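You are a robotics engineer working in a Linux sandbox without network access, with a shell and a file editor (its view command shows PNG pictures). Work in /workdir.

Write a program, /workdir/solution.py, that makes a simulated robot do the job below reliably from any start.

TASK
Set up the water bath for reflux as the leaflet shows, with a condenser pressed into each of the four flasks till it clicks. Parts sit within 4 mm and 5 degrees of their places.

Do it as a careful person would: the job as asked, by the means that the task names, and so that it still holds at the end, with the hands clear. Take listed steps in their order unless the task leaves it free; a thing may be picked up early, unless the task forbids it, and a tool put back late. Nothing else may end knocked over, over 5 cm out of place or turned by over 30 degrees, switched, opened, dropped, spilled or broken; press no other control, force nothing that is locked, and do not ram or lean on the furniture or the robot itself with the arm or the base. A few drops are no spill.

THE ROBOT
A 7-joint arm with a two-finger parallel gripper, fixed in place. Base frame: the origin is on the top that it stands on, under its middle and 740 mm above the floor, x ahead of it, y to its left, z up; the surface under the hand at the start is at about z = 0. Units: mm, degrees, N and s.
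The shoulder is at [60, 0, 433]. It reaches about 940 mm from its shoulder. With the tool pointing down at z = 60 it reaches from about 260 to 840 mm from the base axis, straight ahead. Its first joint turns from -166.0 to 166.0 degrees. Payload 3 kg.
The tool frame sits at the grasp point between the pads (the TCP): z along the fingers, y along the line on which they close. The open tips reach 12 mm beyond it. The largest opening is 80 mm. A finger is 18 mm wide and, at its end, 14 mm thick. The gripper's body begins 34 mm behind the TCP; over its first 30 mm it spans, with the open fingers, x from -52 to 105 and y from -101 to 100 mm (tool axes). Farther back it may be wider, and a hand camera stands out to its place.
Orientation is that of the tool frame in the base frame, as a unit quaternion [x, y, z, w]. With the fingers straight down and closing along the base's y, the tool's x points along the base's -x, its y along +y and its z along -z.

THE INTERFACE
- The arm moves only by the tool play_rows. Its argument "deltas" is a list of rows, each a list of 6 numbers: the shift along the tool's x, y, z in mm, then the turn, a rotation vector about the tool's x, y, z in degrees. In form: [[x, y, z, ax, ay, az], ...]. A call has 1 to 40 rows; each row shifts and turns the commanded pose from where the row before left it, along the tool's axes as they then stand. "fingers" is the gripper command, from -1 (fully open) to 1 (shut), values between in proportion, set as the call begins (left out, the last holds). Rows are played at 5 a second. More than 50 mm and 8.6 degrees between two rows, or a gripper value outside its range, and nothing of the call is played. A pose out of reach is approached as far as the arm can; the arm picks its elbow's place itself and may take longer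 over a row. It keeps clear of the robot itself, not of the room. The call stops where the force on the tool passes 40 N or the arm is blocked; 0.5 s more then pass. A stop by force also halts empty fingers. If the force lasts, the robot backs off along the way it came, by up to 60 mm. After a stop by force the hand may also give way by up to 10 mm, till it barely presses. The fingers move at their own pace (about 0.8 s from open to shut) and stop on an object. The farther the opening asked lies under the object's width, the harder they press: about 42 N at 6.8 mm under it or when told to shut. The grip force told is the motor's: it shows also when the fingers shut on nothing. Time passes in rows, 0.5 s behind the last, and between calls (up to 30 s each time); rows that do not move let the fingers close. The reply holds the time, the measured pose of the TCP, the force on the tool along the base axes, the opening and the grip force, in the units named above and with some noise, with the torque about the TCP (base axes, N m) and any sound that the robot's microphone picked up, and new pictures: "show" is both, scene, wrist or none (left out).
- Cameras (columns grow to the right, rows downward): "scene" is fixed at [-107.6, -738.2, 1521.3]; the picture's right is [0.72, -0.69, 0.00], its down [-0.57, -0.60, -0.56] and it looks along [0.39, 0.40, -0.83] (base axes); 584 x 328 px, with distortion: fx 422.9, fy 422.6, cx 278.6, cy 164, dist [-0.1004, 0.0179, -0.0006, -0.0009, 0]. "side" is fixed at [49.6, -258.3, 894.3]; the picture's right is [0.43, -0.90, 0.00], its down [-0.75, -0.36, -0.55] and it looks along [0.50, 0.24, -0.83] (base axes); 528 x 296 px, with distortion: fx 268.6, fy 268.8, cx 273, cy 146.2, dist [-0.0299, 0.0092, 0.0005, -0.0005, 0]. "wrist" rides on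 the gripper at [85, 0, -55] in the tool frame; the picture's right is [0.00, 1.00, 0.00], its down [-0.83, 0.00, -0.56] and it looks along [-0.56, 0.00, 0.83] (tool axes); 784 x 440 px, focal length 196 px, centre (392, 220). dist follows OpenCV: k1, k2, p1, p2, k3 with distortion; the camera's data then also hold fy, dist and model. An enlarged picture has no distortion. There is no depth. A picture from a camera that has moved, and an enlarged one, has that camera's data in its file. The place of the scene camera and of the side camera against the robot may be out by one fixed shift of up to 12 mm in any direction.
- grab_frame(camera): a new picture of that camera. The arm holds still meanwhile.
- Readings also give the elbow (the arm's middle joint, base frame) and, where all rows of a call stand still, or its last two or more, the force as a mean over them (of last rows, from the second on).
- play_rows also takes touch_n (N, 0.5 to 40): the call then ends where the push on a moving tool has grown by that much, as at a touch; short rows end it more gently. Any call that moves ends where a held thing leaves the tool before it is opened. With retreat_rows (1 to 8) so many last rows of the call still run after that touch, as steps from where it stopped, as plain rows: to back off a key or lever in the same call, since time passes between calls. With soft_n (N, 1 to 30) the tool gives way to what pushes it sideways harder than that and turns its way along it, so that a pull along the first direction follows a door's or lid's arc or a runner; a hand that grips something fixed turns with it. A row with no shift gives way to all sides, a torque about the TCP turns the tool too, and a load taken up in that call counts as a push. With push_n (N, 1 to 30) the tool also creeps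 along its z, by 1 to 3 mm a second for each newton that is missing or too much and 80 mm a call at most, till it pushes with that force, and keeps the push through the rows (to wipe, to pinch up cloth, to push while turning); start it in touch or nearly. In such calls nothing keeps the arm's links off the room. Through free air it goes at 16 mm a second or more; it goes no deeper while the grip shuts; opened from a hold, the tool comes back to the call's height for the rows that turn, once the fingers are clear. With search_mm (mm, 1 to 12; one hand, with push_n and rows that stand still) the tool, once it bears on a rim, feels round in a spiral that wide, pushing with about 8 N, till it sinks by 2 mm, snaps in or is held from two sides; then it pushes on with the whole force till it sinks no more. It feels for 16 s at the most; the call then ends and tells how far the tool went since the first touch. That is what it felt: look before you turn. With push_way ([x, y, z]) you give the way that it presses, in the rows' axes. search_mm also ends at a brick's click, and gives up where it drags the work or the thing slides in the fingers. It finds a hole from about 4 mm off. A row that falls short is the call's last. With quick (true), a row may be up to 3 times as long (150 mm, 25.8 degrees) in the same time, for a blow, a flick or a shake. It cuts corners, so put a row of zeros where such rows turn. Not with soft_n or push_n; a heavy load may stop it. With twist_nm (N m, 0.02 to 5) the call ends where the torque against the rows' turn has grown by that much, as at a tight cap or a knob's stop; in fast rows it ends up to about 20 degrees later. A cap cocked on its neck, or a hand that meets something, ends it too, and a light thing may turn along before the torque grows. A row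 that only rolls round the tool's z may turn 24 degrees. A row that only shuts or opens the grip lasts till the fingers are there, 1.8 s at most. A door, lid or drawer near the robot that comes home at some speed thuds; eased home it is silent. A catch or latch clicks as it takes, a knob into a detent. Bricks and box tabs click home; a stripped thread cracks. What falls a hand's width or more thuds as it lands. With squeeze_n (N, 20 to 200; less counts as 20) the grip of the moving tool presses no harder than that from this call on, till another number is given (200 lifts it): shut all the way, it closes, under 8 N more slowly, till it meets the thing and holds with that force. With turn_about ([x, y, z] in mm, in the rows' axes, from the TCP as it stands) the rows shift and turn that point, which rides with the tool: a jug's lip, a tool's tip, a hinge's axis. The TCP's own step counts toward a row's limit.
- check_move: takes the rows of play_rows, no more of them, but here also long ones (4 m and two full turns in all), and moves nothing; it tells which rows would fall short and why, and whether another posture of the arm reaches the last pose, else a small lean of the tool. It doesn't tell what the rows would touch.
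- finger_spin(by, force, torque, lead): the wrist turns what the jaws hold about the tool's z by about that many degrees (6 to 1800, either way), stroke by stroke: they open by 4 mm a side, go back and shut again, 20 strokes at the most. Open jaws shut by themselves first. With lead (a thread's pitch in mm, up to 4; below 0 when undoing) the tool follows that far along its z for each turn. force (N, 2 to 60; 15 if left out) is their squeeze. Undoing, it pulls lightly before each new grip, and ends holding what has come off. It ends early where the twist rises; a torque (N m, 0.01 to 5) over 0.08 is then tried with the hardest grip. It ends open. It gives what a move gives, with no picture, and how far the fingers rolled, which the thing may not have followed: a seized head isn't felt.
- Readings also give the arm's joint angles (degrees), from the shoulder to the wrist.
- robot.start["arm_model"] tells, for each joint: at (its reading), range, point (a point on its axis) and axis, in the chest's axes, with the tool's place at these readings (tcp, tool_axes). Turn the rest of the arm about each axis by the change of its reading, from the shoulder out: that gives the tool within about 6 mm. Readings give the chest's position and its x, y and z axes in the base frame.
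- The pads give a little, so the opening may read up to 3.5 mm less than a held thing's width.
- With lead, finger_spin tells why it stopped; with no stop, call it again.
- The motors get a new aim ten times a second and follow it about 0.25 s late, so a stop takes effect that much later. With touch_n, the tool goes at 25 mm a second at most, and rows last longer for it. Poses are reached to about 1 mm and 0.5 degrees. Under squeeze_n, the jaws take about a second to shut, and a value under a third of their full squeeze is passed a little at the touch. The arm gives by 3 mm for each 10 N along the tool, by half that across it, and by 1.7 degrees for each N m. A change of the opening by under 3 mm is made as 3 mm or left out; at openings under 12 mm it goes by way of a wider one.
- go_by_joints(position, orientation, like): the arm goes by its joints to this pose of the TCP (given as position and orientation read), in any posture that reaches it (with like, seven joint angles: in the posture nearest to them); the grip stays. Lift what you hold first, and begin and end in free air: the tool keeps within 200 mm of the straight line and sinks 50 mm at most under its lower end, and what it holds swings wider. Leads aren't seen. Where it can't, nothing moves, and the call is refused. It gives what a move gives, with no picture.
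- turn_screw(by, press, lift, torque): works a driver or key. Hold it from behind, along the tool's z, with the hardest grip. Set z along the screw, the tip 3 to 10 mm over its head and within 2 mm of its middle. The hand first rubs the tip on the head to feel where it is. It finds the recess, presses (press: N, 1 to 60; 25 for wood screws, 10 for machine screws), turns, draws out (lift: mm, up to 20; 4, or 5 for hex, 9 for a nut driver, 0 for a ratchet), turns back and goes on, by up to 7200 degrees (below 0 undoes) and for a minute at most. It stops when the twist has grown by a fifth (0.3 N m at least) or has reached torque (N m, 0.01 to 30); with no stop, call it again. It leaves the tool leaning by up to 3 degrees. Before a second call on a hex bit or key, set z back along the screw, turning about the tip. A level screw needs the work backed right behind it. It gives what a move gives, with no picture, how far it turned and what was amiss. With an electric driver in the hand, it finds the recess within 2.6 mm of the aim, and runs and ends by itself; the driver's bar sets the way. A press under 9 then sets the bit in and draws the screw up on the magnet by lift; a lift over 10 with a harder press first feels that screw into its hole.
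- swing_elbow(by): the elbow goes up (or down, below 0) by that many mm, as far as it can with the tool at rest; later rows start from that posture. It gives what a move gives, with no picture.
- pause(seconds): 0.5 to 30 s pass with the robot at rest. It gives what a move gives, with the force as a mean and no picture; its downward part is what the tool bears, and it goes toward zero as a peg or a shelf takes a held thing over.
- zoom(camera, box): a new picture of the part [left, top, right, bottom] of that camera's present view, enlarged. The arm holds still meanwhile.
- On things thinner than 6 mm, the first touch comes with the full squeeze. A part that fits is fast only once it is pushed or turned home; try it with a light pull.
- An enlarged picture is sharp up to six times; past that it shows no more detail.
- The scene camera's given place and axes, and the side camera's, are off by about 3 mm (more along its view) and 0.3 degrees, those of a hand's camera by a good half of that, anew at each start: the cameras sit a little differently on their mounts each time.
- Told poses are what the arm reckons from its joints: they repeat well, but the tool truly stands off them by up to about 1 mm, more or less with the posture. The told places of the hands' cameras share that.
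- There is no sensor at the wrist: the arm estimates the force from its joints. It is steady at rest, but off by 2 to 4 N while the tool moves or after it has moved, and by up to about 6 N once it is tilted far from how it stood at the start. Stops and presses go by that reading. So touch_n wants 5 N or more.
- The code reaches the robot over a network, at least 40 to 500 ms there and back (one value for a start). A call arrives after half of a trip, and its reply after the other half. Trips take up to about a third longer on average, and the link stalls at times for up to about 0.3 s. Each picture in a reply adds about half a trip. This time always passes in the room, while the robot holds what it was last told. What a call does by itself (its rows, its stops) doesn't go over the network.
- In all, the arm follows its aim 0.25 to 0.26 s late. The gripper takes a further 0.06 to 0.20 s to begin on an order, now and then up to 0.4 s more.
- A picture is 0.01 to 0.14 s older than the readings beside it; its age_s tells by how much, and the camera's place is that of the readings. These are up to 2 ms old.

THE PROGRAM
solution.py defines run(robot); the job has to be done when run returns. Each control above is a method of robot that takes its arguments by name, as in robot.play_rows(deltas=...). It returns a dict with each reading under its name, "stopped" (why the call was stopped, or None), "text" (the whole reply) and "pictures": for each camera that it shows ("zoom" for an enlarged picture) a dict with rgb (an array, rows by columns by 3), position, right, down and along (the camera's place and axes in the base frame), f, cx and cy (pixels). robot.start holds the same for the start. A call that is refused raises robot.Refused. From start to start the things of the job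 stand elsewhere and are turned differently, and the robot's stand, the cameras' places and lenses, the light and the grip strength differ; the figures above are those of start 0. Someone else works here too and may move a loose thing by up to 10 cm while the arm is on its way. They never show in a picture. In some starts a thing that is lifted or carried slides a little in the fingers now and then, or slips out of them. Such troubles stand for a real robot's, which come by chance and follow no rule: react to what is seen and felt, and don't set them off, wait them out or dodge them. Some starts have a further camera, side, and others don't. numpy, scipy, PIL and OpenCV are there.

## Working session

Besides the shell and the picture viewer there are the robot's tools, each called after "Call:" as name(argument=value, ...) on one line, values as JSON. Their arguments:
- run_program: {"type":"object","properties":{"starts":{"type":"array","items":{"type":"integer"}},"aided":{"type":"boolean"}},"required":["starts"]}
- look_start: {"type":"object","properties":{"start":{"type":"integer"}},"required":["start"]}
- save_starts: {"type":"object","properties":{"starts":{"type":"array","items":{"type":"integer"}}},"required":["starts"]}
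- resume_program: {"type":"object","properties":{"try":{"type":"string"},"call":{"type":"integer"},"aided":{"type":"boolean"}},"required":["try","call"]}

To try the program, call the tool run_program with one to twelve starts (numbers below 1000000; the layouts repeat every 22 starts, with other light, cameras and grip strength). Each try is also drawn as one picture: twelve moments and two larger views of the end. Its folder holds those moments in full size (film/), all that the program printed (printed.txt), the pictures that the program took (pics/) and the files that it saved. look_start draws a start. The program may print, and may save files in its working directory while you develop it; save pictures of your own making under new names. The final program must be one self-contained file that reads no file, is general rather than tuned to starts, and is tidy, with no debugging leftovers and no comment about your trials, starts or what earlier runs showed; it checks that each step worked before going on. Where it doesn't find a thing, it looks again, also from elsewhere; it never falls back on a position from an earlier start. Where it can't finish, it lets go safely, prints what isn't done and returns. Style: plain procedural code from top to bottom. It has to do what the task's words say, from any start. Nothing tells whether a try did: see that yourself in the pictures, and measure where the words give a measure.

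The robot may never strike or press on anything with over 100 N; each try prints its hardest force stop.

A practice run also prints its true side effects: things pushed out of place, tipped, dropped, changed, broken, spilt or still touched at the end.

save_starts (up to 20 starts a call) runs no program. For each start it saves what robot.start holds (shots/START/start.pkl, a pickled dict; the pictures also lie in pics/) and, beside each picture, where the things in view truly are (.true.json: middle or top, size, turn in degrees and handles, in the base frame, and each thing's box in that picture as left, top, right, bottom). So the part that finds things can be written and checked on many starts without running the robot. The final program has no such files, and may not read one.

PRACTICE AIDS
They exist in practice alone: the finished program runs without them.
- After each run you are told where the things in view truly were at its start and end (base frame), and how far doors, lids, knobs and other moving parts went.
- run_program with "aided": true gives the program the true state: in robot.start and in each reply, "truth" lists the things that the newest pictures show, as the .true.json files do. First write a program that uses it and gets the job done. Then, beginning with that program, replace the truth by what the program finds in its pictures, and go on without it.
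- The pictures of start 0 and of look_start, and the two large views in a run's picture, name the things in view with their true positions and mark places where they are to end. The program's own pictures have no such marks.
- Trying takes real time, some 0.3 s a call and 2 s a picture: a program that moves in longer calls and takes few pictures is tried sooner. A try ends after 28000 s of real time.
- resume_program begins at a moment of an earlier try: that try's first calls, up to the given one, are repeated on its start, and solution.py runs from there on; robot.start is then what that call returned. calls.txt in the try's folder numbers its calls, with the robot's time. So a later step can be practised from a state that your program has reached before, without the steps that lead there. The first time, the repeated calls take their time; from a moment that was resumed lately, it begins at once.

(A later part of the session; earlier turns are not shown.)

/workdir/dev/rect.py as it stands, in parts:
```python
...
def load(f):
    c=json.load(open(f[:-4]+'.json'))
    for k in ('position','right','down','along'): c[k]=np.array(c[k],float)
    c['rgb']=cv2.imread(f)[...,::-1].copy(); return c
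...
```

```bash
cd /workdir && cat dev/p3_arm.py dev/p3b_plan.py
```

```text
# ---------------------------------------------------------------- the arm and what is in its way

SHOULDER = np.array([60.0, 0.0, 433.0])
LINKS = [(0, 333, 0), (0, 0, -90), (0, 316, 90), (82.5, 0, 90), (-82.5, 384, -90), (0, 0, 90), (88, 0, 90)]
FLANGE = 207.0                               # from the last joint to the tool's origin
JOINT_SIGN = np.array([1, 1, 1, -1, 1, -1, 1])
JOINT_ZERO = np.array([0, 0, 0, 0, 0, 180, 45])
JOINT_LOW = np.array([-160, -62, -80, 31, -110, -29, -204])        # the ranges that are used
JOINT_HIGH = np.array([160, 97, 80, 171, 110, 170, 114])
# Balls round the forearm and the wrist: the link, the middle in its frame, the radius.
ARM_BALLS = np.array([
    (3, 0, 0, 30, 62), (3, -82, 90, 0, 60), (4, 0, 0, -220, 62), (4, 0, 55, -170, 46), (4, 0, 80, -110, 34),
    (4, 0, 88, -55, 36), (4, 0, 0, 0, 57), (4, 0, 40, 0, 54), (4, 0, 80, 0, 53), (5, 44, 10, 0, 52),
    (5, 88, 0, 0, 50), (5, 88, 35, 0, 50), (6, 0, 0, 75, 47), (6, 40, 40, 82, 32), (6, 58, 58, 82, 28)], float)
# The bench and the robot's stand, in the form of SOLIDS: plate, pedestal, foot, column and pole.
STAND = [(0, 0, 2000, 2000, -50, 0), (-25, 38, 177, 170, 68, 100), (0, 0, 112, None, 0, 68),
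         (5, 0, 105, 98, 100, 240), (60, 0, 76, None, 100, 500), (-150, 150, 35, None, 100, 1500)]


def link_frames(joints):
    """The frames of the seven links and of the tool, for an array of postures."""
    angles = joints * JOINT_SIGN + JOINT_ZERO
    frames = [level_frame(60, 0, 100)]
    for i, (a, d, twist) in enumerate(LINKS):
        fixed = frame([a, 0, 0], turn(0, twist)) @ level_frame(0, 0, d)
        frames.append(frames[-1] @ fixed @ frame(np.zeros((len(joints), 3)), turn(2, angles[:, i])))
    return np.stack(frames[1:] + [frames[-1] @ level_frame(0, 0, FLANGE, 135)], 1)


def solve_joints(joints, tools, rounds):
    """Moves each posture, as little as may be, till the tool is at its frame. Tells which got
    there with a steady wrist: one that is both straight and twisted may flip over."""
    joints = np.clip(joints, JOINT_LOW, JOINT_HIGH).astype(float)
    for left in range(rounds, -1, -1):
        frames = link_frames(joints)
        tool = frames[:, 7]
        twist = Rotation.from_matrix(tools[:, :3, :3] @ np.swapaxes(tool[:, :3, :3], 1, 2)).as_rotvec()
        error = np.c_[tools[:, :3, 3] - tool[:, :3, 3], 200 * twist]
        there = np.linalg.norm(error, axis=1) < 0.7
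        if not left or there.all():
            return joints, there & ((np.abs(joints[:, 5]) > 15) | (np.abs(joints[:, 4]) < 25))
        axes = frames[:, :7, :3, 2] * JOINT_SIGN[:, None]
        slopes = np.concatenate([np.cross(axes, tool[:, None, :3, 3] - frames[:, :7, :3, 3]), 200 * axes], -1)
        for _ in range(2):
            pull = np.linalg.solve(np.swapaxes(slopes, 1, 2) @ slopes + 40 * np.eye(6), error[..., None])
            step = np.degrees(slopes @ pull)[..., 0]
            slopes = slopes * ~(((joints >= JOINT_HIGH) & (step > 0)) | ((joints <= JOINT_LOW) & (step < 0)))[..., None]
        step *= np.minimum(1, 20 / (np.abs(step).max(1, keepdims=True) + 1e-9))
        joints = np.clip(joints + step, JOINT_LOW, JOINT_HIGH)


def bearing(points):
    """The direction of points from the shoulder."""
    return np.degrees(np.arctan2(points[..., 1], points[..., 0] - SHOULDER[0]))


def radius_of(points):
    """The level distance of points from the shoulder."""
    return np.hypot(points[..., 0] - SHOULDER[0], points[..., 1])


def yaws_at(point, step):
    """The yaws that the wrist can take at a point."""
    return bearing(np.asarray(point, float)) + np.arange(-105, 196, step)


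def postures(poses, swing=0.0):
    """Postures with the elbow up, swung to one side by about `swing`; and which poses they reach."""
    seeds = np.zeros((len(poses), 7))
    far = np.clip((radius_of(poses) - 300) / 550, 0, 1)
    seeds[:, 0] = bearing(poses) - 0.6 * swing * (1 - far)
    seeds[:, 1] = 5 + 55 * far
    seeds[:, 2] = swing
    seeds[:, 3] = 145 - 75 * far
    seeds[:, 4] = -swing * far
    seeds[:, 5] = 35
    seeds[:, 6] = bearing(poses) - poses[:, 3]
    return solve_joints(seeds, tool_frame(poses), 30)


def strain(joints):
    """A cost for postures that are twisted or near the ends of the joints."""
    room = np.minimum(joints - JOINT_LOW, JOINT_HIGH - joints)
    cramped = np.maximum(1 - room / [15, 12, 15, 18, 30, 15, 20], 0)
    return 14 * (cramped ** 2).sum(1) + 0.06 * np.abs(joints[:, [2, 4]]).sum(1)


def block_points(x, y, z, pitch=9.0):
    """Points on the faces of a block, given by its ranges."""
    ticks = [np.linspace(a, b, int(np.ceil(abs(b - a) / pitch)) + 1) for a, b in (x, y, z)]
    points = np.stack(np.meshgrid(*ticks), -1).reshape(-1, 3)
    return points[np.isclose(points[..., None], np.array([x, y, z], float)).any((1, 2))]


def hand_points(gap):
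    """Points on the hand, in the tool's frame: body, side box, camera with its bracket, fingers."""
    body = block_points((-1, 1), (-102, 102), (-34, -100))
    body = np.vstack([body, block_points((-0.5, 0.5), (-102, 102), (-34, -34))])
    body[:, 0] *= np.interp(-body[:, 2], [34, 100], [20, 32])
    camera = carry_points(CAMERA_IN_TOOL, block_points((-14, 14), (-14, 14), (-25, 0)))
    blocks = [body, block_points((-53, -31), (-16, 16), (-43, -80)), camera,
              block_points((30, 75), (-7, 7), (-70, -92), 14)]
    for s in (-1, 1):
        blocks.append(block_points((-9, 9), (s * gap / 2, s * (gap / 2 + 14)), (12, -8)))
        blocks.append(block_points((-10, 10), (s * (gap / 2 + 6), s * (gap / 2 + 26)), (-17, -34)))
    return np.vstack(blocks)


def part_points(kind):
    """Points on a part, in its own frame."""
    points = []
    for x, y, a, b, foot, top in SOLIDS[kind]:
        if b is None:
            heights = np.linspace(foot, top, int((top - foot) / 15) + 2)
            points += [heading(np.arange(0, 360, 30.0)) * a + [x, y, z] for z in heights]
        else:
            points.append(block_points((x - a, x + a), (y - b, y + b), (foot, top), 12.0))
    return np.vstack(points)


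def solids_of(things, stand=True):
    """The solids of some things, as (frame, solid)."""
    solids = [(np.eye(4), solid) for solid in STAND] if stand else []
    return solids + [(thing["place"], solid) for thing in things for solid in SOLIDS[thing["kind"]]]


def clearance(points, solids, radii=0.0, enough=40.0):
    """For each set of points or balls (sets x points x 3), its least distance to the solids."""
    flat = points.reshape(-1, 3)
    radii = np.broadcast_to(radii, points.shape[:2]).ravel()
    least = np.full(len(flat), enough)
    low = flat[:, 2] - radii
    for place, (x, y, a, b, foot, top) in solids:
        middle = place[:3, 3] + place[:3, :3] @ [x, y, (foot + top) / 2]
        size = np.hypot(a, b or 0) + (top - foot) / 2 * abs(1 - place[2, 2] ** 2) ** 0.5 + enough + radii.max()
        near = np.flatnonzero(low < middle[2] + (top - foot) / 2 + a * abs(1 - place[2, 2] ** 2) ** 0.5 + enough)
        near = near[(np.abs(flat[near, :2] - middle[:2]) < size).all(1)]
        local = np.abs((flat[near] - middle) @ place[:3, :3])
        if b is None:
            out = np.c_[np.hypot(local[:, 0], local[:, 1]) - a, local[:, 2] - (top - foot) / 2]
        else:
            out = local - [a, b, (top - foot) / 2]
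        distance = np.linalg.norm(np.maximum(out, 0), axis=1) + np.minimum(out.max(1), 0)
        least[near] = np.minimum(least[near], distance - radii[near])
    return least.reshape(points.shape[:2]).min(1)


def hand_clearance(poses, gap, solids):
    return clearance(carry_points(tool_frame(poses), hand_points(gap)), solids)


def arm_clearance(joints, solids):
    frames = link_frames(joints)[:, ARM_BALLS[:, 0].astype(int)]
    middles = (frames[..., :3, :3] @ ARM_BALLS[:, 1:4, None])[..., 0] + frames[..., :3, 3]
    return clearance(middles, solids, ARM_BALLS[:, 4])


def along(waypoints, step, turn_step):
    """Poses along straight legs between waypoints, without the first."""
    poses = []
    for a, b in zip(waypoints, waypoints[1:]):
        a, b = np.asarray(a, float), np.asarray(b, float)
        n = int(max(np.linalg.norm(b[:3] - a[:3]) / step, np.linalg.norm(b[3:] - a[3:]) / turn_step)) + 1
        poses.append(np.linspace(a, b, n + 1)[1:])
    return np.vstack(poses)


def follow(joints, waypoints):
    """The postures that the arm takes along a way, or None where it cannot follow."""
    taken = [np.asarray(joints, float)]
    for pose in along(waypoints, 25, 10):
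        solved, there = solve_joints(taken[-1][None], tool_frame(pose[None]), 8)
        if not there[0] or np.abs(solved[0] - taken[-1]).max() > 35:
            return None
        taken.append(solved[0])
    return np.array(taken)


def raised(pose, by):
    return np.asarray(pose, float) + [0, 0, by, 0, 0]


def at_height(pose, z):
    return np.r_[pose[:2], z, pose[3:]]


# ---------------------------------------------------------------- planning a part's way

HIGH = 385.0                                 # the fingers clear everything from this height on
PAD = 3.0                                    # the pads' middle lies this far beyond the tool's origin
STANDOFF = 60.0                              # a part is looked at from this far over its grip
FIRST_LIFT = 1.5                             # a part is lifted this far before it is eased aside
# For each kind: its width where it is held, the jaws' opening round it, the heights at which it
# can be held (the best first), the lift that frees it, how far it may lean in the hand, and the
# height over its goal at which it is looked at in the hand.
HOLD = {"rack": dict(width=16, gap=44, heights=(60, 66), free=10, lean=4, hover=104),
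        "flask": dict(width=28, gap=54, heights=(89, 93, 97), free=10, lean=12, hover=104),
        "cover": dict(width=20, gap=44, heights=(26, 30), free=10, lean=4, hover=62),
        "ring": dict(width=44, gap=62, heights=(20, 22), free=10, lean=12, hover=120),
        "thermometer": dict(width=7, gap=26, heights=(156, 162, 169, 176), free=62, lean=12, hover=75),
        "condenser": dict(width=18, gap=38, heights=(153, 158, 164), free=36, lean=12, hover=75),
        "neck": dict(width=28, gap=42, heights=(87, 95), free=10, lean=90, hover=50),
        "belly": dict(width=60, gap=78, heights=(20, 10), free=10, lean=90, hover=50)}


def grip_poses(place, grips):
    """The hand's poses on a part. A grip is (yaw, tilt, the height of the pads on the
    part, how far they stop short of its axis)."""
    yaws, tilts, heights, short = np.asarray(grips, float).T
    poses = np.c_[place[:3, 3] - (short * np.sign(tilts))[:, None] * heading(yaws), yaws, tilts]
    poses[:, :3] += heights[:, None] * place[:3, 2] - PAD * tool_frame(poses)[:, :3, 2]
    return poses


def rate(kind, place, grips, solids):
    """The costs of grips on a part at a place, endless where they cannot be had, and their postures."""
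    poses, gap = grip_poses(place, grips), HOLD[kind]["gap"]
    cost, best, room = np.full(len(poses), np.inf), np.zeros((len(poses), 7)), np.full(len(poses), np.nan)
    cramp = 0.4 * np.maximum(350 - radius_of(tool_frame(poses)[:, :3] @ [0, 0, -FLANGE, 1]), 0)
    for swing in (0, 35, -35):
        left = np.flatnonzero(~(room < -1.5))
        if not len(left):
            break
        joints, there = postures(poses[left], swing)
        left, joints = left[there], joints[there]
        new = left[np.isnan(room[left])]
        if len(new):
            own = hand_clearance(poses[new], gap, [(place, solid) for solid in SOLIDS[kind]])
            room[new] = np.where(own > 0.8, hand_clearance(poses[new], gap, solids), -np.inf)
        if len(left):
            least = np.minimum(room[left], arm_clearance(joints, solids) - 3)
            price = strain(joints) + cramp[left] + 0.02 * np.abs(poses[left, 4]) * np.maximum(25 - joints[:, 5], 0)
            price = np.where(least >= -1.5, price + 160 / np.maximum(least + 3, 1), np.inf)
            better = price < cost[left]
            cost[left[better]], best[left[better]] = price[better], joints[better]
    return cost, best


def room_at(poses, points, solids):
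    """The clearance of points that ride with the tool, for each pose."""
    return clearance(carry_points(tool_frame(poses), points), solids)


def passable(joints, way, points, solids, margin):
    """Whether the arm can follow a way with room to spare."""
    if room_at(along(way, 12, 5), points, solids).min() < margin:
        return False
    taken = follow(joints, way)
    if taken is None:
        return False
    room = arm_clearance(taken, solids)
    return room.min() > min(margin, room[0] - 2)


def climb(pose, joints, points, solids):
    """Ever higher ways from a pose, each with its last posture: straight up, or aside where that is barred."""
    around = [np.array((x, y, 0)) for x in (-1, 0, 1) for y in (-1, 0, 1) if x or y]
    steps = around + [2 * step + (0, 0, 2) for step in around + [np.zeros(3, int)]]
    spin = turn(2, bearing(pose))
    room = min(room_at(pose[None], points, solids)[0], arm_clearance(joints[None], solids)[0])
    queue, seen, top = [(0.0, [pose], joints, np.zeros(3, int), room)], set(), -np.inf
    for _ in range(120):
        if not queue or top > 500:
            return
        queue.sort(key=lambda entry: -entry[0])
        cost, way, joints, cell, room = queue.pop()
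        if way[-1][2] > top:
            top = way[-1][2]
            yield way, joints
        new = np.array([step for step in steps if tuple(cell + step) not in seen])
        if not len(new):
            continue
        seen.update(tuple(cell + step) for step in new)
        poses = way[-1] + np.c_[10 * new @ spin.T, np.zeros((len(new), 2))]
        solved, there = solve_joints(np.tile(joints, (len(new), 1)), tool_frame(poses), 8)
        rooms = np.min([room_at(poses, points, solids), room_at((poses + way[-1]) / 2, points, solids),
                        arm_clearance(solved, solids)], 0)
        for i in np.flatnonzero(there & (rooms > min(7, room - 1.5)) & (np.abs(solved - joints).max(1) < 20)):
            straight = len(way) > 1 and np.allclose(np.cross(way[-1][:3] - way[-2][:3], poses[i, :3] - way[-1][:3]), 0)
            queue.append((cost + 0.5 * np.hypot(*new[i, :2]) - new[i, 2] + 4 / max(rooms[i], 4),
                          way[:len(way) - straight] + [poses[i]], solved[i], cell + new[i], max(room, rooms[i])))


def way_in(kind, pose, joints, solids):
    """The open hand's way from on high down to over a grip, the posture that it starts from,
    and the one that it reaches the grip with."""
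    points, over = hand_points(HOLD[kind]["gap"]), raised(pose, STANDOFF)
    margin = min(8, room_at(pose[None], points, solids)[0] - 1.5, arm_clearance(joints[None], solids)[0] - 4)
    if passable(joints, [pose, over], points, solids, margin):
        for way, top in climb(over, follow(joints, [pose, over])[-1], points, solids):
            if way[-1][2] >= HIGH:
                taken = follow(top, way[::-1] + [pose])
                if taken is not None and arm_clearance(taken, solids).min() > margin:
                    return way[::-1], top, taken[-1]
                break
    return None, None, None


def ease(part, solids):
    """The shift along the bench that gets a part out from under or against what stands beside it."""
    points = carry_points(part["place"], part_points(part["kind"]))
    if points[:, 2].min() > 3:
        return np.zeros(3)
    shifts = np.vstack([np.zeros(3)] + [far * heading(np.arange(0, 360, 22.5)) for far in (5, 10, 15)])
    room = clearance(points + shifts[:, None], solids[1:], enough=7.0)
    return shifts[np.argmax(room - 0.3 * np.linalg.norm(shifts, axis=1))]


def way_across(part, start, end, joints, solids):
    """The lowest way on which a part gets from its place to over the hand's pose `end`."""
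    kind = part["kind"]
    held = carry_points(np.linalg.inv(tool_frame(start)) @ part["place"], part_points(kind))
    points = np.vstack([hand_points(HOLD[kind]["width"]), held])
    eased = raised(start, FIRST_LIFT) + np.r_[ease(part, solids), 0, 0]
    clear, over = raised(eased, HOLD[kind]["free"]), raised(end, HOLD[kind]["hover"])
    taken = follow(joints, [start, eased, clear])
    for way, top in climb(clear, taken[-1], points, solids) if taken is not None else ():
        cross = [at_height(over, max(way[-1][2], over[2])), over]
        if (passable(top, way[-1:] + cross[:1], points, solids, 24)
                and room_at(along(cross, 12, 5), points, solids).min() > 5):
            return [raised(start, FIRST_LIFT), eased] + way + cross
    return None


def pairings(part, goal, tilt, solids):
    """The grips of one tilt that serve both at a part's place and at a goal, as (cost, grip at
    the place, grip at the goal, posture at the place)."""
    kind, place = part["kind"], part["place"]
    heights = HOLD[kind]["heights"]
    yaws = yaws_at(place[:3, 3], 15 if tilt < 15 else 6)
    shorts = (0, 5) if tilt > 15 else 0
    grips = np.stack(np.meshgrid(yaws, sorted({tilt, -tilt}), heights, shorts, indexing="ij"), -1).reshape(-1, 4)
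    take, joints = rate(kind, place, grips, solids)
    take += 0.5 * tilt + 0.3 * (grips[:, 1] < -15) * tilt + 6 * np.searchsorted(heights, grips[:, 2]) + grips[:, 3]
    if kind in ROUND:
        swivel = wrap(bearing(goal[:3, 3]) - bearing(place[:3, 3]))
        turning = 0.03 * np.abs(yaws[:, None] - yaws)
    else:
        swivel = wrap(yaw_of(goal) - yaw_of(place), 180 if kind == "rack" else 360)
        turning = np.where(np.eye(len(yaws)), 0, np.inf)
    ends = grips + [swivel, 0, 0, 0]
    put = np.full(len(ends), np.inf)
    needed = np.tile(np.isfinite(take).reshape(len(yaws), -1).any(0), len(yaws))
    if needed.any():
        put[needed] = rate(kind, goal, ends[needed], solids)[0]
    total = put.reshape(1, len(yaws), -1) + turning[..., None]
    cost = take + total.min(1).ravel()
    end_yaws = (yaws + swivel)[total.argmin(1).ravel()]
    return [(cost[i], grips[i], np.r_[end_yaws[i], grips[i, 1:]], joints[i]) for i in np.flatnonzero(np.isfinite(cost))]


def plan_for(part, grip, joints, goal, end_grip, solids):
    """The whole way of hand and part for a grip and its posture, or None where there is none."""
    start, end = grip_poses(part["place"], [grip])[0], grip_poses(goal, [end_grip])[0]
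    down, top, joints = way_in(part["kind"], start, joints, solids)
    across = down and way_across(part, start, end, joints, solids)
    return across and {"grip": grip, "down": down, "joints": top, "start": start, "across": across, "goal": goal}


def plans(things, part, goal):
    """Ways to take a part to a goal, the best first."""
    solids = solids_of([thing for thing in things if thing is not part])
    options = []
    for tilt in (0, 7, 14, 19, 23, 27, 30, 33, 37, 41, 46, 51, 56, np.inf):
        options.sort(key=lambda option: -option[0])
        for _ in range(3 if tilt < np.inf else 25):
            if not options or options[-1][0] > 0.5 * tilt + 32:
                break
            _, grip, end_grip, joints = options.pop()
            plan = plan_for(part, grip, joints, goal, end_grip, solids)
            if plan:
                yield plan
        if tilt < np.inf:
            options += pairings(part, goal, tilt, solids)


def fallen_grips(kind, place):
    """The grips across a flask on its side. With the first half, the camera looks towards its mouth."""
    middle = bearing(place[:3, 3]) + 45
    yaws = middle + wrap(yaw_of(place) + np.array([90, 270]) - middle)
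    choices = np.meshgrid(yaws, np.arange(-56, 57, 7), HOLD[kind]["heights"], 0, indexing="ij")
    return np.stack(choices, -1).reshape(-1, 4)


def has_room(place, solids):
    """Whether a flask can be set down at a place on the bench."""
    return clearance(carry_points(place, part_points("flask"))[None], solids[1:])[0] > 10


def standing_ends(spots, solids):
    """For each grip on a fallen flask's neck, the best way to stand it on one of some spots, as
    (cost, goal, grip at the goal)."""
    grips = fallen_grips("neck", np.eye(4))
    grips[:, 1] += np.repeat([TOPPLE, -TOPPLE], len(grips) // 2)
    ends = [(np.inf, None, None)] * len(grips)
    for spot in spots:
        yaws = yaws_at(spot, 20)
        for i in np.flatnonzero(np.abs(grips[:, 1]) < 85) if has_room(frame(spot), solids) else ():
            choices = np.c_[yaws, np.tile(grips[i, 1:], (len(yaws), 1))]
            cost = rate("neck", frame(spot), choices, solids)[0] + 0.5 * abs(grips[i, 1])
            best = cost.argmin()
            if cost[best] < ends[i][0]:
                ends[i] = cost[best], level_frame(*spot, yaws[best] + 90), choices[best]
    return ends


def lying_goals(spots, standing, solids):
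    """Where a flask could lie so that it can be stood up from there, as (cost, goal), the best first."""
    goals = []
    for spot in spots:
        for yaw in range(0, 360, 30):
            goal = lying(level_frame(*spot, yaw) @ level_frame(0, -44, 0))
            if has_room(goal, solids):
                cost = rate("neck", goal, fallen_grips("neck", goal), solids)[0] + [end[0] for end in standing]
                goals.append((cost.min(), goal))
    return sorted((goal for goal in goals if np.isfinite(goal[0])), key=lambda goal: goal[0])


def righting_plans(things, flask, spots):
    """Ways to stand a fallen flask on one of some spots; after them, ways to lay it where that can be done."""
    kind, solids = flask["kind"], solids_of(things)
    grips = fallen_grips(kind, flask["place"])
    take, joints = rate(kind, flask["place"], grips, solids)
    if not np.isfinite(take).any():
        return
    standing = standing_ends(spots, solids)

    def cheapest(ends, count):
        cost = take + [end[0] for end in ends]
        return (plan_for(flask, grips[i], joints[i], *ends[i][1:], solids)
                for i in np.argsort(cost)[:count] if np.isfinite(cost[i]))

    if kind == "neck":
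        yield from filter(None, cheapest(standing, 6))
    for _, goal in lying_goals(spots, standing, solids)[:8]:
        end_grips = fallen_grips(kind, goal)
        put = rate(kind, goal, end_grips, solids)[0] + 0.2 * np.abs(grips[:, 1])
        yield from filter(None, cheapest([(cost, goal, grip) for cost, grip in zip(put, end_grips)], 3))


# ---------------------------------------------------------------- planning a push
# Points and directions on the bench are complex numbers here.

ROD = 11.0                                   # radius of a condenser's foot, which does the pushing
BALANCE = 35.0                               # height of a flask's centre of mass
# A fallen flask from above, as discs about its centre of mass. Its mouth is towards 1.
DISC_MIDDLES = np.array([-24 - 20j, -24, -24 + 20j, -3, 20, 40, 61])
DISC_RADII = np.array([11, 11, 11, 25, 18, 14, 15])


def distance_map(solids, centre, z):
    """The distances to some solids at a height round a point, as a function that also tells which way they grow."""
    ticks = np.arange(-300, 301, 2.0)
    x, y = np.meshgrid(centre.real + ticks, centre.imag + ticks, indexing="ij")
    room = clearance(np.c_[x.ravel(), y.ravel(), np.full(x.size, z)][:, None], solids, enough=125.0).reshape(x.shape)
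    away = np.exp(1j * np.arctan2(*np.gradient(room)[::-1]))

    def look_up(points):
        cells = tuple(np.clip(np.rint(v / 2) + 150, 0, 300).astype(int)
                      for v in ((points - centre).real, (points - centre).imag))
        return room[cells], away[cells]

    return look_up


def give_way(centres, axes, feet, obstacles):
    """Slides and turns fallen flasks out of the way of a rod's feet and along what they meet.
    Returns their centres and axes, and which of them are jammed."""
    for _ in range(8):
        arms = axes[..., None] * DISC_MIDDLES
        gaps = centres[..., None] + arms - feet[..., None]
        room, away = obstacles(centres[..., None] + arms)
        pushed = np.maximum(DISC_RADII + ROD - np.abs(gaps), 0)
        forces = pushed * np.exp(1j * np.angle(gaps)) + np.maximum(DISC_RADII - room, 0) * away
        centres = centres + 0.3 * forces.sum(-1)
        axes = axes * np.exp(0.3j * (arms.conj() * forces).imag.sum(-1) / 45 ** 2)
    return centres, axes, pushed.max(-1) > 2.5


def strokes(things, place, bath):
    """Pushes that leave a fallen flask's neck easier to get at, as (start, end), the best first."""
    solids = solids_of(things)[1:]
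    centre, axis = complex(*(place @ [0, 0, BALANCE, 1])[:2]), np.exp(1j * np.angle(complex(*place[:2, 2])))
    low, tall = distance_map(solids, centre, 5.0), distance_map(solids, centre, 60.0)

    def merit(centres, axes):
        necks = centres + 55 * axes
        front = ((centres - complex(*bath[:2, 3])) / complex(*bath[:2, 1])).real
        return (tall(necks)[0] + np.minimum(low(necks)[0], 45) + np.minimum(front + 150, 0)
                - np.maximum(np.abs(np.abs(necks - SHOULDER[0]) - 530) - 200, 0))

    ticks = np.arange(-120, 121, 10.0)
    starts = centre + (ticks[:, None] + 1j * ticks).ravel()
    gaps = (np.abs(starts[:, None] - centre - axis * DISC_MIDDLES) - DISC_RADII).min(1) - ROD
    starts = starts[(gaps > 5) & (gaps < 50) & (low(starts)[0] > ROD + 5)]
    ways, lengths = np.exp(1j * np.radians(np.arange(0, 360, 15))), np.arange(4, 200, 4)
    feet = starts[:, None] + np.array([-6j, 0, 6j])[:, None, None] * ways
    centres, axes, barred, gains = np.full(feet.shape, centre), np.full(feet.shape, axis), False, []
    for length in lengths:
        centres, axes, jammed = give_way(centres, axes, feet + length * ways, low)
        barred = barred | jammed[1] | (low(feet[1] + length * ways)[0] < ROD + 5)
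        gains.append(np.where(barred, -np.inf, merit(centres, axes).mean(0) - merit(centre, axis) - 0.05 * length))
    gains = np.stack(gains, -1).reshape(len(starts), -1)
    ends = starts + (ways[:, None] * lengths).ravel()[gains.argmax(1)]
    return [(starts[i], ends[i]) for i in np.argsort(-gains.max(1)) if gains[i].max() > 3]


def push_way(things, place, bath, hold, pose, joints):
    """The hand's way from a high pose down, along a stroke and back, when it holds a condenser upright.
    The condenser leans out as far as the stroke needs it to."""
    solids, flask = solids_of(things), [(place, solid) for solid in SOLIDS["flask"]]
    points = np.vstack([hand_points(HOLD["condenser"]["width"]), carry_points(hold, part_points("condenser"))])
    choices = np.meshgrid((0, 25, -25, 50, -50, 90, -90, 130, 155, 180), (0, 15, 30, 45))
    yaws, leans = (choice.ravel() for choice in choices)
    tilts = pose[4] + np.where(yaws > 90, -leans, leans)
    for stroke in strokes(things, place, bath):
        ahead = np.angle(stroke[0] - SHOULDER[0], deg=True)
        start, end = (np.c_[np.full((len(yaws), 2), (foot.real, foot.imag)), 9 + 0.18 * leans, ahead + yaws, tilts]
                      for foot in stroke)
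        for poses in (start, end):
            poses[:, :3] -= tool_frame(poses)[:, :3, :3] @ hold[:3, 3]
        fits = postures(start)[1] & (room_at(start, points, solids + flask) > 4) & (room_at(end, points, solids) > 4)
        for a, b in zip(start[fits][:4], end[fits]):
            way = [at_height(a, pose[2]), a, b, b + 8 * (a - b) / np.linalg.norm(a - b), at_height(b, pose[2]), pose]
            if passable(joints, [pose] + way, points, solids, 4):
                return way
    return None
```

```bash
cd /workdir && sed -n 58,112p dev/p1_base.py; cat dev/p4_move.py dev/p5_stock.py
```

```text
    return out


def frame(position, rotation=np.eye(3)):
    position = np.asarray(position, float)
    out = np.zeros(position.shape[:-1] + (4, 4))
    out[..., :3, :3] = rotation
    out[..., :3, 3] = position
    out[..., 3, 3] = 1
    return out


def level_frame(x, y, z, yaw=0.0):
    return frame([x, y, z], turn(2, yaw))


def nudge(six):
    """A small shift (mm) and turn (degrees) as a frame."""
    return frame(six[:3], Rotation.from_rotvec(six[3:], degrees=True).as_matrix())


def carry_points(frames, points):
    """Points given in a frame, or in each of an array of frames, as they lie in the base frame."""
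    return np.asarray(points, float) @ np.swapaxes(frames[..., :3, :3], -1, -2) + frames[..., None, :3, 3]


def yaw_of(f):
    return np.degrees(np.arctan2(f[1, 0], f[0, 0]))


def lean_of(f):
    return np.degrees(np.arccos(min(1.0, abs(f[2, 2]))))


def wrap(degrees, period=360.0):
    return (degrees + period / 2) % period - period / 2


def heading(degrees):
    a = np.radians(degrees)
    return np.stack([np.cos(a), np.sin(a), 0 * a], -1)


def lying(place):
    """The frame of a flask that lies on its side, with its mouth towards the y of a level frame."""
    return place @ frame([0, -10, 32], turn(0, -TOPPLE))


def tool_frame(pose):
    """With no tilt the fingers point down and the camera looks towards `yaw`; a tilt above
    zero swings the fingers that way too."""
    pose = np.asarray(pose, float)
    return frame(pose[..., :3], turn(2, pose[..., 3]) @ turn(1, -pose[..., 4]) @ UPRIGHT)


# ---------------------------------------------------------------- moving and looking


class Trouble(Exception):
    """A step has not worked."""


class OutOfReach(Trouble):
    """The hand cannot get to a part."""


def call(job, control, **arguments):
    """Uses one of the robot's controls."""
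    try:
        return getattr(job["robot"], control)(**arguments)
    except job["robot"].Refused as why:
        raise Trouble(f"{control} was refused: {why}")


def heed(job, reply):
    """Takes note of a reply's readings."""
    job["reply"] = reply
    job["tool"] = frame(reply["position"], Rotation.from_quat(reply["orientation"]).as_matrix())
    job["joints"] = np.array(reply["joint angles"], float)
    job["clicks"] += any(word in str(reply.get("heard")) for word in ("snap", "click"))
    return reply


def true_pose(job):
    """The pose that the hand is at, with its yaw counted as the wrist has turned."""
    tool = job["tool"]
    yaw = np.degrees(np.arctan2(-tool[0, 1], tool[1, 1]))
    near = job["pose"][3] if "pose" in job else bearing(tool[:3, 3]) - job["joints"][6]
    return np.r_[tool[:3, 3], near + wrap(yaw - near), np.degrees(np.arctan2(tool[:3, 2] @ heading(yaw), -tool[2, 2]))]


def rows_along(start, poses):
    """The rows that take the tool from the frame `start` through some poses."""
    frames = [start] + list(tool_frame(poses))
    steps = [np.linalg.inv(a) @ b for a, b in zip(frames, frames[1:])]
    return [np.r_[s[:3, 3], Rotation.from_matrix(s[:3, :3]).as_rotvec(degrees=True)].tolist() for s in steps]


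def travel(job, waypoints, speed=200.0, **options):
    """Moves the hand through waypoints. Returns why it was stopped, or None."""
    poses = along([job["pose"]] + list(waypoints), speed / 5, min(7.5, speed / 16))
    for first in range(0, len(poses), 40):
        batch = poses[first:first + 40]
        reply = heed(job, call(job, "play_rows", deltas=rows_along(job["aim"], batch), **options))
        job["pose"], job["aim"] = batch[-1], tool_frame(batch[-1])
        if reply["stopped"] or np.linalg.norm(job["tool"][:3, 3] - batch[-1, :3]) > 12:
            job["pose"], job["aim"] = true_pose(job), job["tool"]
            return reply["stopped"] or "the arm fell short"
    return None


def glide(job, waypoints, speed=200.0, **options):
    """Moves the hand through free air and lets it come to rest."""
    stopped = travel(job, list(waypoints) + [waypoints[-1]], speed, **options)
    if stopped:
        raise Trouble(stopped)


def set_jaws(job, gap):
    """A jolt can halt the fingers, so the order is repeated till it has run through."""
    for _ in range(3):
        if not travel(job, [job["pose"]], fingers=1 - gap / 40):
            return


def in_reach(job, waypoints):
    rows = rows_along(job["aim"], along([job["pose"]] + list(waypoints), 70, 20))
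    return "every row is in reach" in call(job, "check_move", deltas=rows[:40])["text"]


def swing_to(job, pose, joints):
    """Goes from one high pose to another by the joints."""
    tool = tool_frame(pose)
    reply = heed(job, call(job, "go_by_joints", position=tool[:3, 3].tolist(), like=np.asarray(joints).tolist(),
                           orientation=Rotation.from_matrix(tool[:3, :3]).as_quat().tolist()))
    job["pose"], job["aim"] = np.array(pose, float), tool
    if reply["stopped"]:
        job["pose"], job["aim"] = true_pose(job), job["tool"]
        raise Trouble(reply["stopped"])


def snap(job, points=None):
    """A picture from the wrist camera: the whole view, or enlarged as far as shows the points."""
    if points is None:
        raw = call(job, "grab_frame", camera="wrist")["pictures"]["wrist"]
    else:
        lens = job["lens"]
        pixels = project(dict(lens, camera=job["tool"] @ CAMERA_IN_TOOL @ job["mount"]), np.asarray(points, float))[0]
        whole = np.array(lens["hidden"].shape[::-1], float)
        low, high = np.clip(pixels.min(0) - 4, 0, whole), np.clip(pixels.max(0) + 4, 0, whole)
        half = whole / 2 * np.clip(((high - low) / whole).max(), 1 / 6, 0.95)
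        middle = np.clip((low + high) / 2, half, whole - half)
        raw = call(job, "zoom", camera="wrist", box=np.r_[middle - half, middle + half].tolist())["pictures"]["zoom"]
    picture = develop(raw, job["white"], job["mount"], job["bloom"])
    hide_hand(picture, job["reply"]["finger_gap"])
    return picture


def patch(point, half):
    return box_corners(-half, half, -half, half, 0, 0) + point


def view(job, target, slant, yaw=None, height=HIGH):
    """Takes the camera to where it sees a point `slant` degrees from the vertical, looking
    towards `yaw` if that is given and can be done."""
    choices = np.meshgrid(yaws_at(target, 15), [0, -12, -24, 12], slant + np.array([0, 10, 20, -12]))
    yaws, tilts, slants = (choice.ravel() for choice in choices)
    poses = np.c_[np.zeros((len(yaws), 2)), np.full(len(yaws), height), yaws, tilts]
    eyes = (tool_frame(poses) @ CAMERA_IN_TOOL)[:, :3, 3]
    back = (eyes[:, 2] - target[2]) * np.tan(np.radians(slants))
    poses[:, :2] = (target - back[:, None] * heading(yaws) - eyes)[:, :2]
    joints, there = postures(poses)
    cost = strain(joints) + np.abs(tilts) * 0.2 + np.abs(slants - slant) * 0.5
    cost += np.maximum(np.abs(slants - tilts - 22) - 14, 0)
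    cost += np.abs(joints - job["joints"]).max(1) * 0.04 if yaw is None else np.abs(wrap(yaws - yaw)) * 0.5
    there &= hand_clearance(poses, 80, solids_of([])) > 20
    for i in np.flatnonzero(there)[np.argsort(cost[there])][:4]:
        try:
            swing_to(job, poses[i], joints[i])
            return heed(job, call(job, "pause", seconds=0.5))
        except Trouble:
            continue
    raise Trouble("no place to look from is in reach")


# ---------------------------------------------------------------- knowing where things are

LOOSE = {"holder": 1, "rack": 1, "cover": 1, "flask": 4, "ring": 4}       # what stands on the bench
# Points of the bench to look at, in the bath's frame.
BENCH = [(-260, 0, 0), (290, -40, 0), (0, -190, 0), (260, -200, 0), (260, 120, 0),
         (-240, -170, 0), (-240, 130, 0), (430, -60, 0), (-400, 0, 0)]


def new_thing(kind, place, **more):
    """A thing on the bench. It later gets its `home` in the bath and its `hold` in the tool's frame."""
    return {"kind": kind, "place": place, "done": False, "failures": 0, **more}


def things_of(job, kind, done=None):
    return [thing for thing in job["things"] if thing["kind"] == kind and done in (None, thing["done"])]


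def apart(a, b):
    """The level distance between two frames."""
    return np.linalg.norm(a[:2, 3] - b[:2, 3])


def behind_others(job, picture, part):
    """The picture, with all other things as what may hide a part."""
    others = [thing for thing in job["things"] if thing["kind"] != "leaflet" and thing is not part]
    return dict(picture, solids=solids_of(others))


def find_bath(job):
    """Finds the bath, and from it how the wrist camera sits on its mount."""
    ahead = bearing(job["pose"])
    for side in (0, 45, -45, 90, -90, 135, -135):
        middle = SHOULDER * [1, 1, 0] + 520 * heading(ahead + side)
        try:
            view(job, middle, 15, ahead + side, 480)
            found = detect(snap(job), "bath", middle, 400)
            if found:
                return study_bath(job, found[0][1])
        except Trouble:
            continue
    raise Trouble("the bath was not found")


def study_bath(job, bath):
    """Measures the bath from all four sides. Its frame has the blue label at -y."""
    top = bath[:3, 3] + [0, 0, RIM]
    pictures = []
    for side in (0, 90, 180, 270):
        view(job, top, 30, yaw_of(bath) + side)
        pictures.append(snap(job, patch(top, 130)))
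        if side in (0, 180):
            high = job["pose"]
            glide(job, [np.r_[top[:2], 270, high[3], -10]])
            pictures.append(snap(job, patch(top, 130)))
            glide(job, [high])
    mount, bloom, bath, agree = calibrate(pictures, bath)
    blue = label_side(pictures, bath)
    note(job, "bath", place=bath, agree=agree, blue=blue, mount=mount[:3, 3], bloom=bloom)
    if agree < 0.5 or abs(blue) < 0.02:
        raise Trouble("this is not the bath")
    job["mount"], job["bloom"] = mount, bloom
    job["bath"] = bath @ level_frame(0, 0, 0, 180 * (blue < 0))
    job["things"] += [new_thing(kind, job["bath"], done=True) for kind in ("bath", "leaflet")]


def follow_holder(job, holder):
    """Puts what stands in the holder at its slots."""
    if not things_of(job, "condenser"):
        job["things"] += [new_thing(kind, None, slot=level_frame(x, 0, foot)) for kind, x, foot in SLOTS]
    for thing in job["things"]:
        if "slot" in thing:
            thing["place"] = holder["place"] @ thing["slot"]


def in_bath(job, place):
    return apart(place, job["bath"]) < 125


def is_vacant(job, kind, place):
    """Whether a part could stand at a place on the bench."""
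    footprint = carry_points(place, part_points(kind) * [0.8, 0.8, 0] + [0, 0, 3])
    solids = solids_of([thing for thing in job["things"] if thing["kind"] != "leaflet"], stand=False)
    return clearance(footprint[None], solids)[0] > 0 and not in_bath(job, place)


def take_stock(job, picture, centre, half):
    """Brings the list of things that wait on the bench up to date with a picture."""
    for thing in list(job["things"]):
        if thing["kind"] in LOOSE and not thing["done"] and np.abs(thing["place"][:2, 3] - centre[:2]).max() < half:
            place, score, shown = refine(behind_others(job, picture, thing), thing["kind"], thing["place"], 5)
            if shown > 0.6 and score > 0.85 * SEARCH[thing["kind"]][4]:
                thing["place"] = place
            elif shown > 0.8:
                job["things"] = [other for other in job["things"] if other is not thing]
    for kind, count in LOOSE.items():
        for score, place in detect(picture, kind, centre, half) if len(things_of(job, kind, True)) < count else ():
            if (len(things_of(job, kind)) < count or score > 0.8) and is_vacant(job, kind, place):
                job["things"].append(new_thing(kind, place))
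    for holder in things_of(job, "holder")[-1:]:
        follow_holder(job, holder)
    note(job, "stock", centre=centre, half=half)


def look_at(job, point, slant=24):
    """Looks at the bench round a point and takes stock there."""
    view(job, point, slant)
    take_stock(job, snap(job, patch(point, 220)), point, 240)


def look_round(job, slant=24):
    """Looks at the bench on all sides of the bath till every part is accounted for."""
    for point in carry_points(job["bath"], BENCH):
        if all(len(things_of(job, kind)) >= count for kind, count in LOOSE.items()):
            return
        try:
            look_at(job, point, slant)
        except Trouble:
            continue
```

```bash
cd /workdir && head -c 900 runs/039_start126/calls.txt; echo; echo ....; tail -n 50 runs/039_start126/calls.txt | cut -c1-260; ls runs/039_start126/pics | tail -20
```

```text
1 1.2 s play_rows
2 3.0 s go_by_joints
3 4.1 s pause
4 4.3 s grab_frame
5 6.9 s go_by_joints
6 8.1 s pause
7 8.2 s zoom
8 9.9 s play_rows
9 10.0 s zoom
10 11.8 s play_rows
11 15.2 s go_by_joints
12 16.3 s pause
13 16.4 s zoom
14 19.3 s go_by_joints
15 20.4 s pause
16 20.6 s zoom
17 22.3 s play_rows
18 22.4 s zoom
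19 24.1 s play_rows
20 31.4 s go_by_joints
21 32.5 s pause
22 32.7 s zoom
23 40.2 s go_by_joints
24 41.3 s pause
25 41.4 s zoom
26 46.5 s go_by_joints
27 47.7 s pause
28 47.8 s zoom
29 52.9 s go_by_joints
30 54.1 s pause
31 54.2 s zoom
32 63.0 s go_by_joints
33 63.2 s check_move
34 65.6 s play_rows
35 65.7 s zoom
36 67.4 s play_rows
37 69.6 s play_rows
38 70.8 s play_rows
39 72.7 s play_rows
40 74.7 s play_rows
41 75.7 s play_rows
42 76.9 s play_rows
43 78.6 s play_rows
44 78.7 s zoom
45 85.8 s play_rows
46 86.9 s play_rows
47 87.0 s zoom
48 92.5 s play_rows
49 93.5 s play_rows

....
139 253.1 s play_rows
140 253.2 s zoom
141 256.1 s play_rows
142 257.7 s go_by_joints
143 258.9 s pause
144 259.0 s zoom
145 266.1 s go_by_joints
146 266.2 s check_move
147 268.5 s play_rows
148 268.6 s zoom
149 270.3 s play_rows
150 272.6 s play_rows
151 273.8 s play_rows
152 274.9 s play_rows
153 276.1 s play_rows
154 278.4 s play_rows
155 278.5 s zoom
156 283.6 s play_rows
157 284.8 s play_rows
158 284.9 s zoom
159 286.0 s zoom
160 288.8 s play_rows
161 289.8 s play_rows
162 291.5 s play_rows
163 292.9 s play_rows
164 294.0 s play_rows
165 295.6 s play_rows
166 295.8 s zoom
167 298.8 s play_rows
168 302.7 s go_by_joints
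169 303.9 s pause
170 304.0 s zoom
171 335.1 s go_by_joints
172 336.3 s pause
173 336.4 s zoom
174 367.3 s go_by_joints
175 368.4 s pause
176 368.6 s zoom
177 399.5 s go_by_joints
178 400.6 s pause
179 400.8 s zoom
180 431.7 s go_by_joints
181 432.8 s pause
182 432.9 s zoom
183 463.9 s go_by_joints
184 465.0 s pause
185 465.1 s zoom
186 496.0 s go_by_joints
187 497.1 s pause
188 497.3 s zoom
188_zoom.json
188_zoom.png
189_zoom.json
189_zoom.png
196_zoom.json
196_zoom.png
201_zoom.json
201_zoom.png
205_zoom.json
205_zoom.png
209_zoom.json
209_zoom.png
213_zoom.json
213_zoom.png
217_zoom.json
217_zoom.png
221_zoom.json
221_zoom.png
225_zoom.json
225_zoom.png
```

```bash
cd /workdir && ls shots | tr '\n' ' '; echo; python3 - <<'E'
import json,glob
for s in range(22):
    seen={}
    for f in glob.glob(f'shots/{s}/pics/*.true.json'):
        d=json.load(open(f))
        th=d if isinstance(d,list) else d.get('things',d)
        for t in th:
            if t.get('name') in('bath cover','flask rack'): seen[t['name']]=(t.get('middle'),t.get('turn',t.get('turned')))
    print(s,seen)
E
ls dev; ls runs | grep -E "start(16|60|104|38|82)$"
```

```text
0 1 10 11 12 13 14 15 16 17 18 19 2 20 21 3 4 5 6 7 8 9 
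0 {'flask rack': (None, None), 'bath cover': (None, None)}
1 {'flask rack': (None, None), 'bath cover': (None, None)}
2 {'flask rack': (None, None), 'bath cover': (None, None)}
3 {'flask rack': (None, None), 'bath cover': (None, None)}
4 {'flask rack': (None, None), 'bath cover': (None, None)}
5 {'flask rack': (None, None), 'bath cover': (None, None)}
6 {'flask rack': (None, None), 'bath cover': (None, None)}
7 {'flask rack': (None, None), 'bath cover': (None, None)}
8 {'flask rack': (None, None), 'bath cover': (None, None)}
9 {'flask rack': (None, None), 'bath cover': (None, None)}
10 {'flask rack': (None, None), 'bath cover': (None, None)}
11 {'flask rack': (None, None), 'bath cover': (None, None)}
12 {'flask rack': (None, None), 'bath cover': (None, None)}
13 {'flask rack': (None, None), 'bath cover': (None, None)}
14 {'flask rack': (None, None), 'bath cover': (None, None)}
15 {'flask rack': (None, None), 'bath cover': (None, None)}
16 {'flask rack': (None, None), 'bath cover': (None, None)}
17 {'flask rack': (None, None), 'bath cover': (None, None)}
18 {'flask rack': (None, None), 'bath cover': (None, None)}
19 {'flask rack': (None, None), 'bath cover': (None, None)}
20 {'flask rack': (None, None), 'bath cover': (None, None)}
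21 {'flask rack': (None, None), 'bath cover': (None, None)}
build.sh
c1.py
c2.py
c3.py
c4.py
e1.py
e2.py
e3.py
e4.py
e5.py
final.py
final_v1.py
final_v2.py
final_v3.py
full.py
g1.py
g2.py
g3.py
g4.py
g5.py
g6.py
g7.py
h1.py
h2.py
h3.py
k1.py
k2.py
k3.py
k4.py
k5.py
k6.py
k7.py
k8.py
k9.py
lib0.py
log.py
m1.py
m2.py
m3.py
m4.py
m5.py
m6.py
mont.py
p1_base.py
p2_vision.py
p3_arm.py
p3b_plan.py
p4_move.py
p5_stock.py
p6_job.py
q1.py
q2.py
q3.py
q4.py
q5.py
q6.py
r1.py
r2.py
r3.py
r4.py
r5.py
r6.py
rect.py
show.py
show2.py
state.py
sub.py
t1.py
vt.py
x1.py
019_start60
020_start60
021_start60
028_start104
```

```bash
cd /workdir && cat dev/state.py | head -60; cat dev/k9.py | head -40; python3 -c "
import json;d=json.load(open('shots/16/pics/000_scene.true.json'));print(json.dumps(d)[:900])"
```

```text
exec(open('/workdir/dev/vt.py').read())
# state.py run n : embeds the job's state at log entry n into solution.py
e=[e for e in logs(sys.argv[1]) if e['n']==int(sys.argv[2])][-1]
job={k:e[k] for k in ('tool','aim','pose','mount','bloom','white','things','n')}
job['bath']=job['things'][0]['place']
lens=develop(raw(glob.glob('/workdir/runs/*_start'+sys.argv[1].split('start')[1]+'/pics/000_wrist.png')[0]),job['white']); del lens['layers'],lens['hidden']; job['lens']=lens
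if len(sys.argv)>3: exec(sys.argv[3])
s=open('/workdir/solution.py').read().replace('STATE = None','STATE = %r'%pickle.dumps(job).hex()); open('/workdir/solution.py','w').write(s)
import pickle,sys,time
src="".join(open(f"/workdir/dev/{p}.py").read() for p in "p1_base p2_vision p3_arm p3b_plan p4_move p5_stock p6_job".split())
exec(src)
L=pickle.load(open(f'/workdir/runs/{sys.argv[1]}/log.pkl','rb'))
n=int(sys.argv[2])
e=[x for x in L if x['n']==n][-1]; f=[x for x in L if x['label']=='fallen' and x['n']<n and x['score']>0.58][-1]
things,place,hold,pose,joints=e['things'],f['place'],e['part']['hold'],e['pose'],e['joints']
bath=[t for t in things if t['kind']=='bath'][0]['place']
things=[t for t in things]
print(pose.round(),joints,[(t['kind'][:4],t['place'][:3,3].round().tolist()) for t in things if t['kind']=='condenser'])
{"time_s": 0.0, "things": [{"name": "flask rack", "centre": [252.0, 198.0, 36.0], "size": [192.0, 176.0, 72.0], "yaw": 3.0, "tilt": 0, "foot_top_z": [0.0, 72.0], "box": [260, 98, 320, 131]}, {"name": "bath cover", "centre": [238.0, -28.0, 18.0], "size": [214.0, 198.0, 36.0], "yaw": -4.0, "tilt": 0, "foot_top_z": [0.0, 36.0], "box": [209, 110, 269, 159]}, {"name": "reflux flask", "centre": [664.0, 55.0, 55.0], "size": [64.0, 64.0, 110.0], "yaw": -179.0, "tilt": 0, "foot_top_z": [0.0, 110.0], "box": [309, 180, 328, 210]}, {"name": "cover ring", "centre": [414.0, -90.0, 12.0], "size": [78.0, 78.0, 23.0], "yaw": -174.0, "tilt": 0, "foot_top_z": [0.0, 23.0], "box": [234, 160, 257, 177]}, {"name": "reflux flask", "centre": [792.0, 35.0, 55.0], "size": [64.0, 64.0, 110.0], "yaw": 159.0, "tilt": 0, "foot_top_z": [0.0, 110.0], "box": [327, 213, 348, 244]}, {"name": "cover ring", "centre": [567.0,
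```

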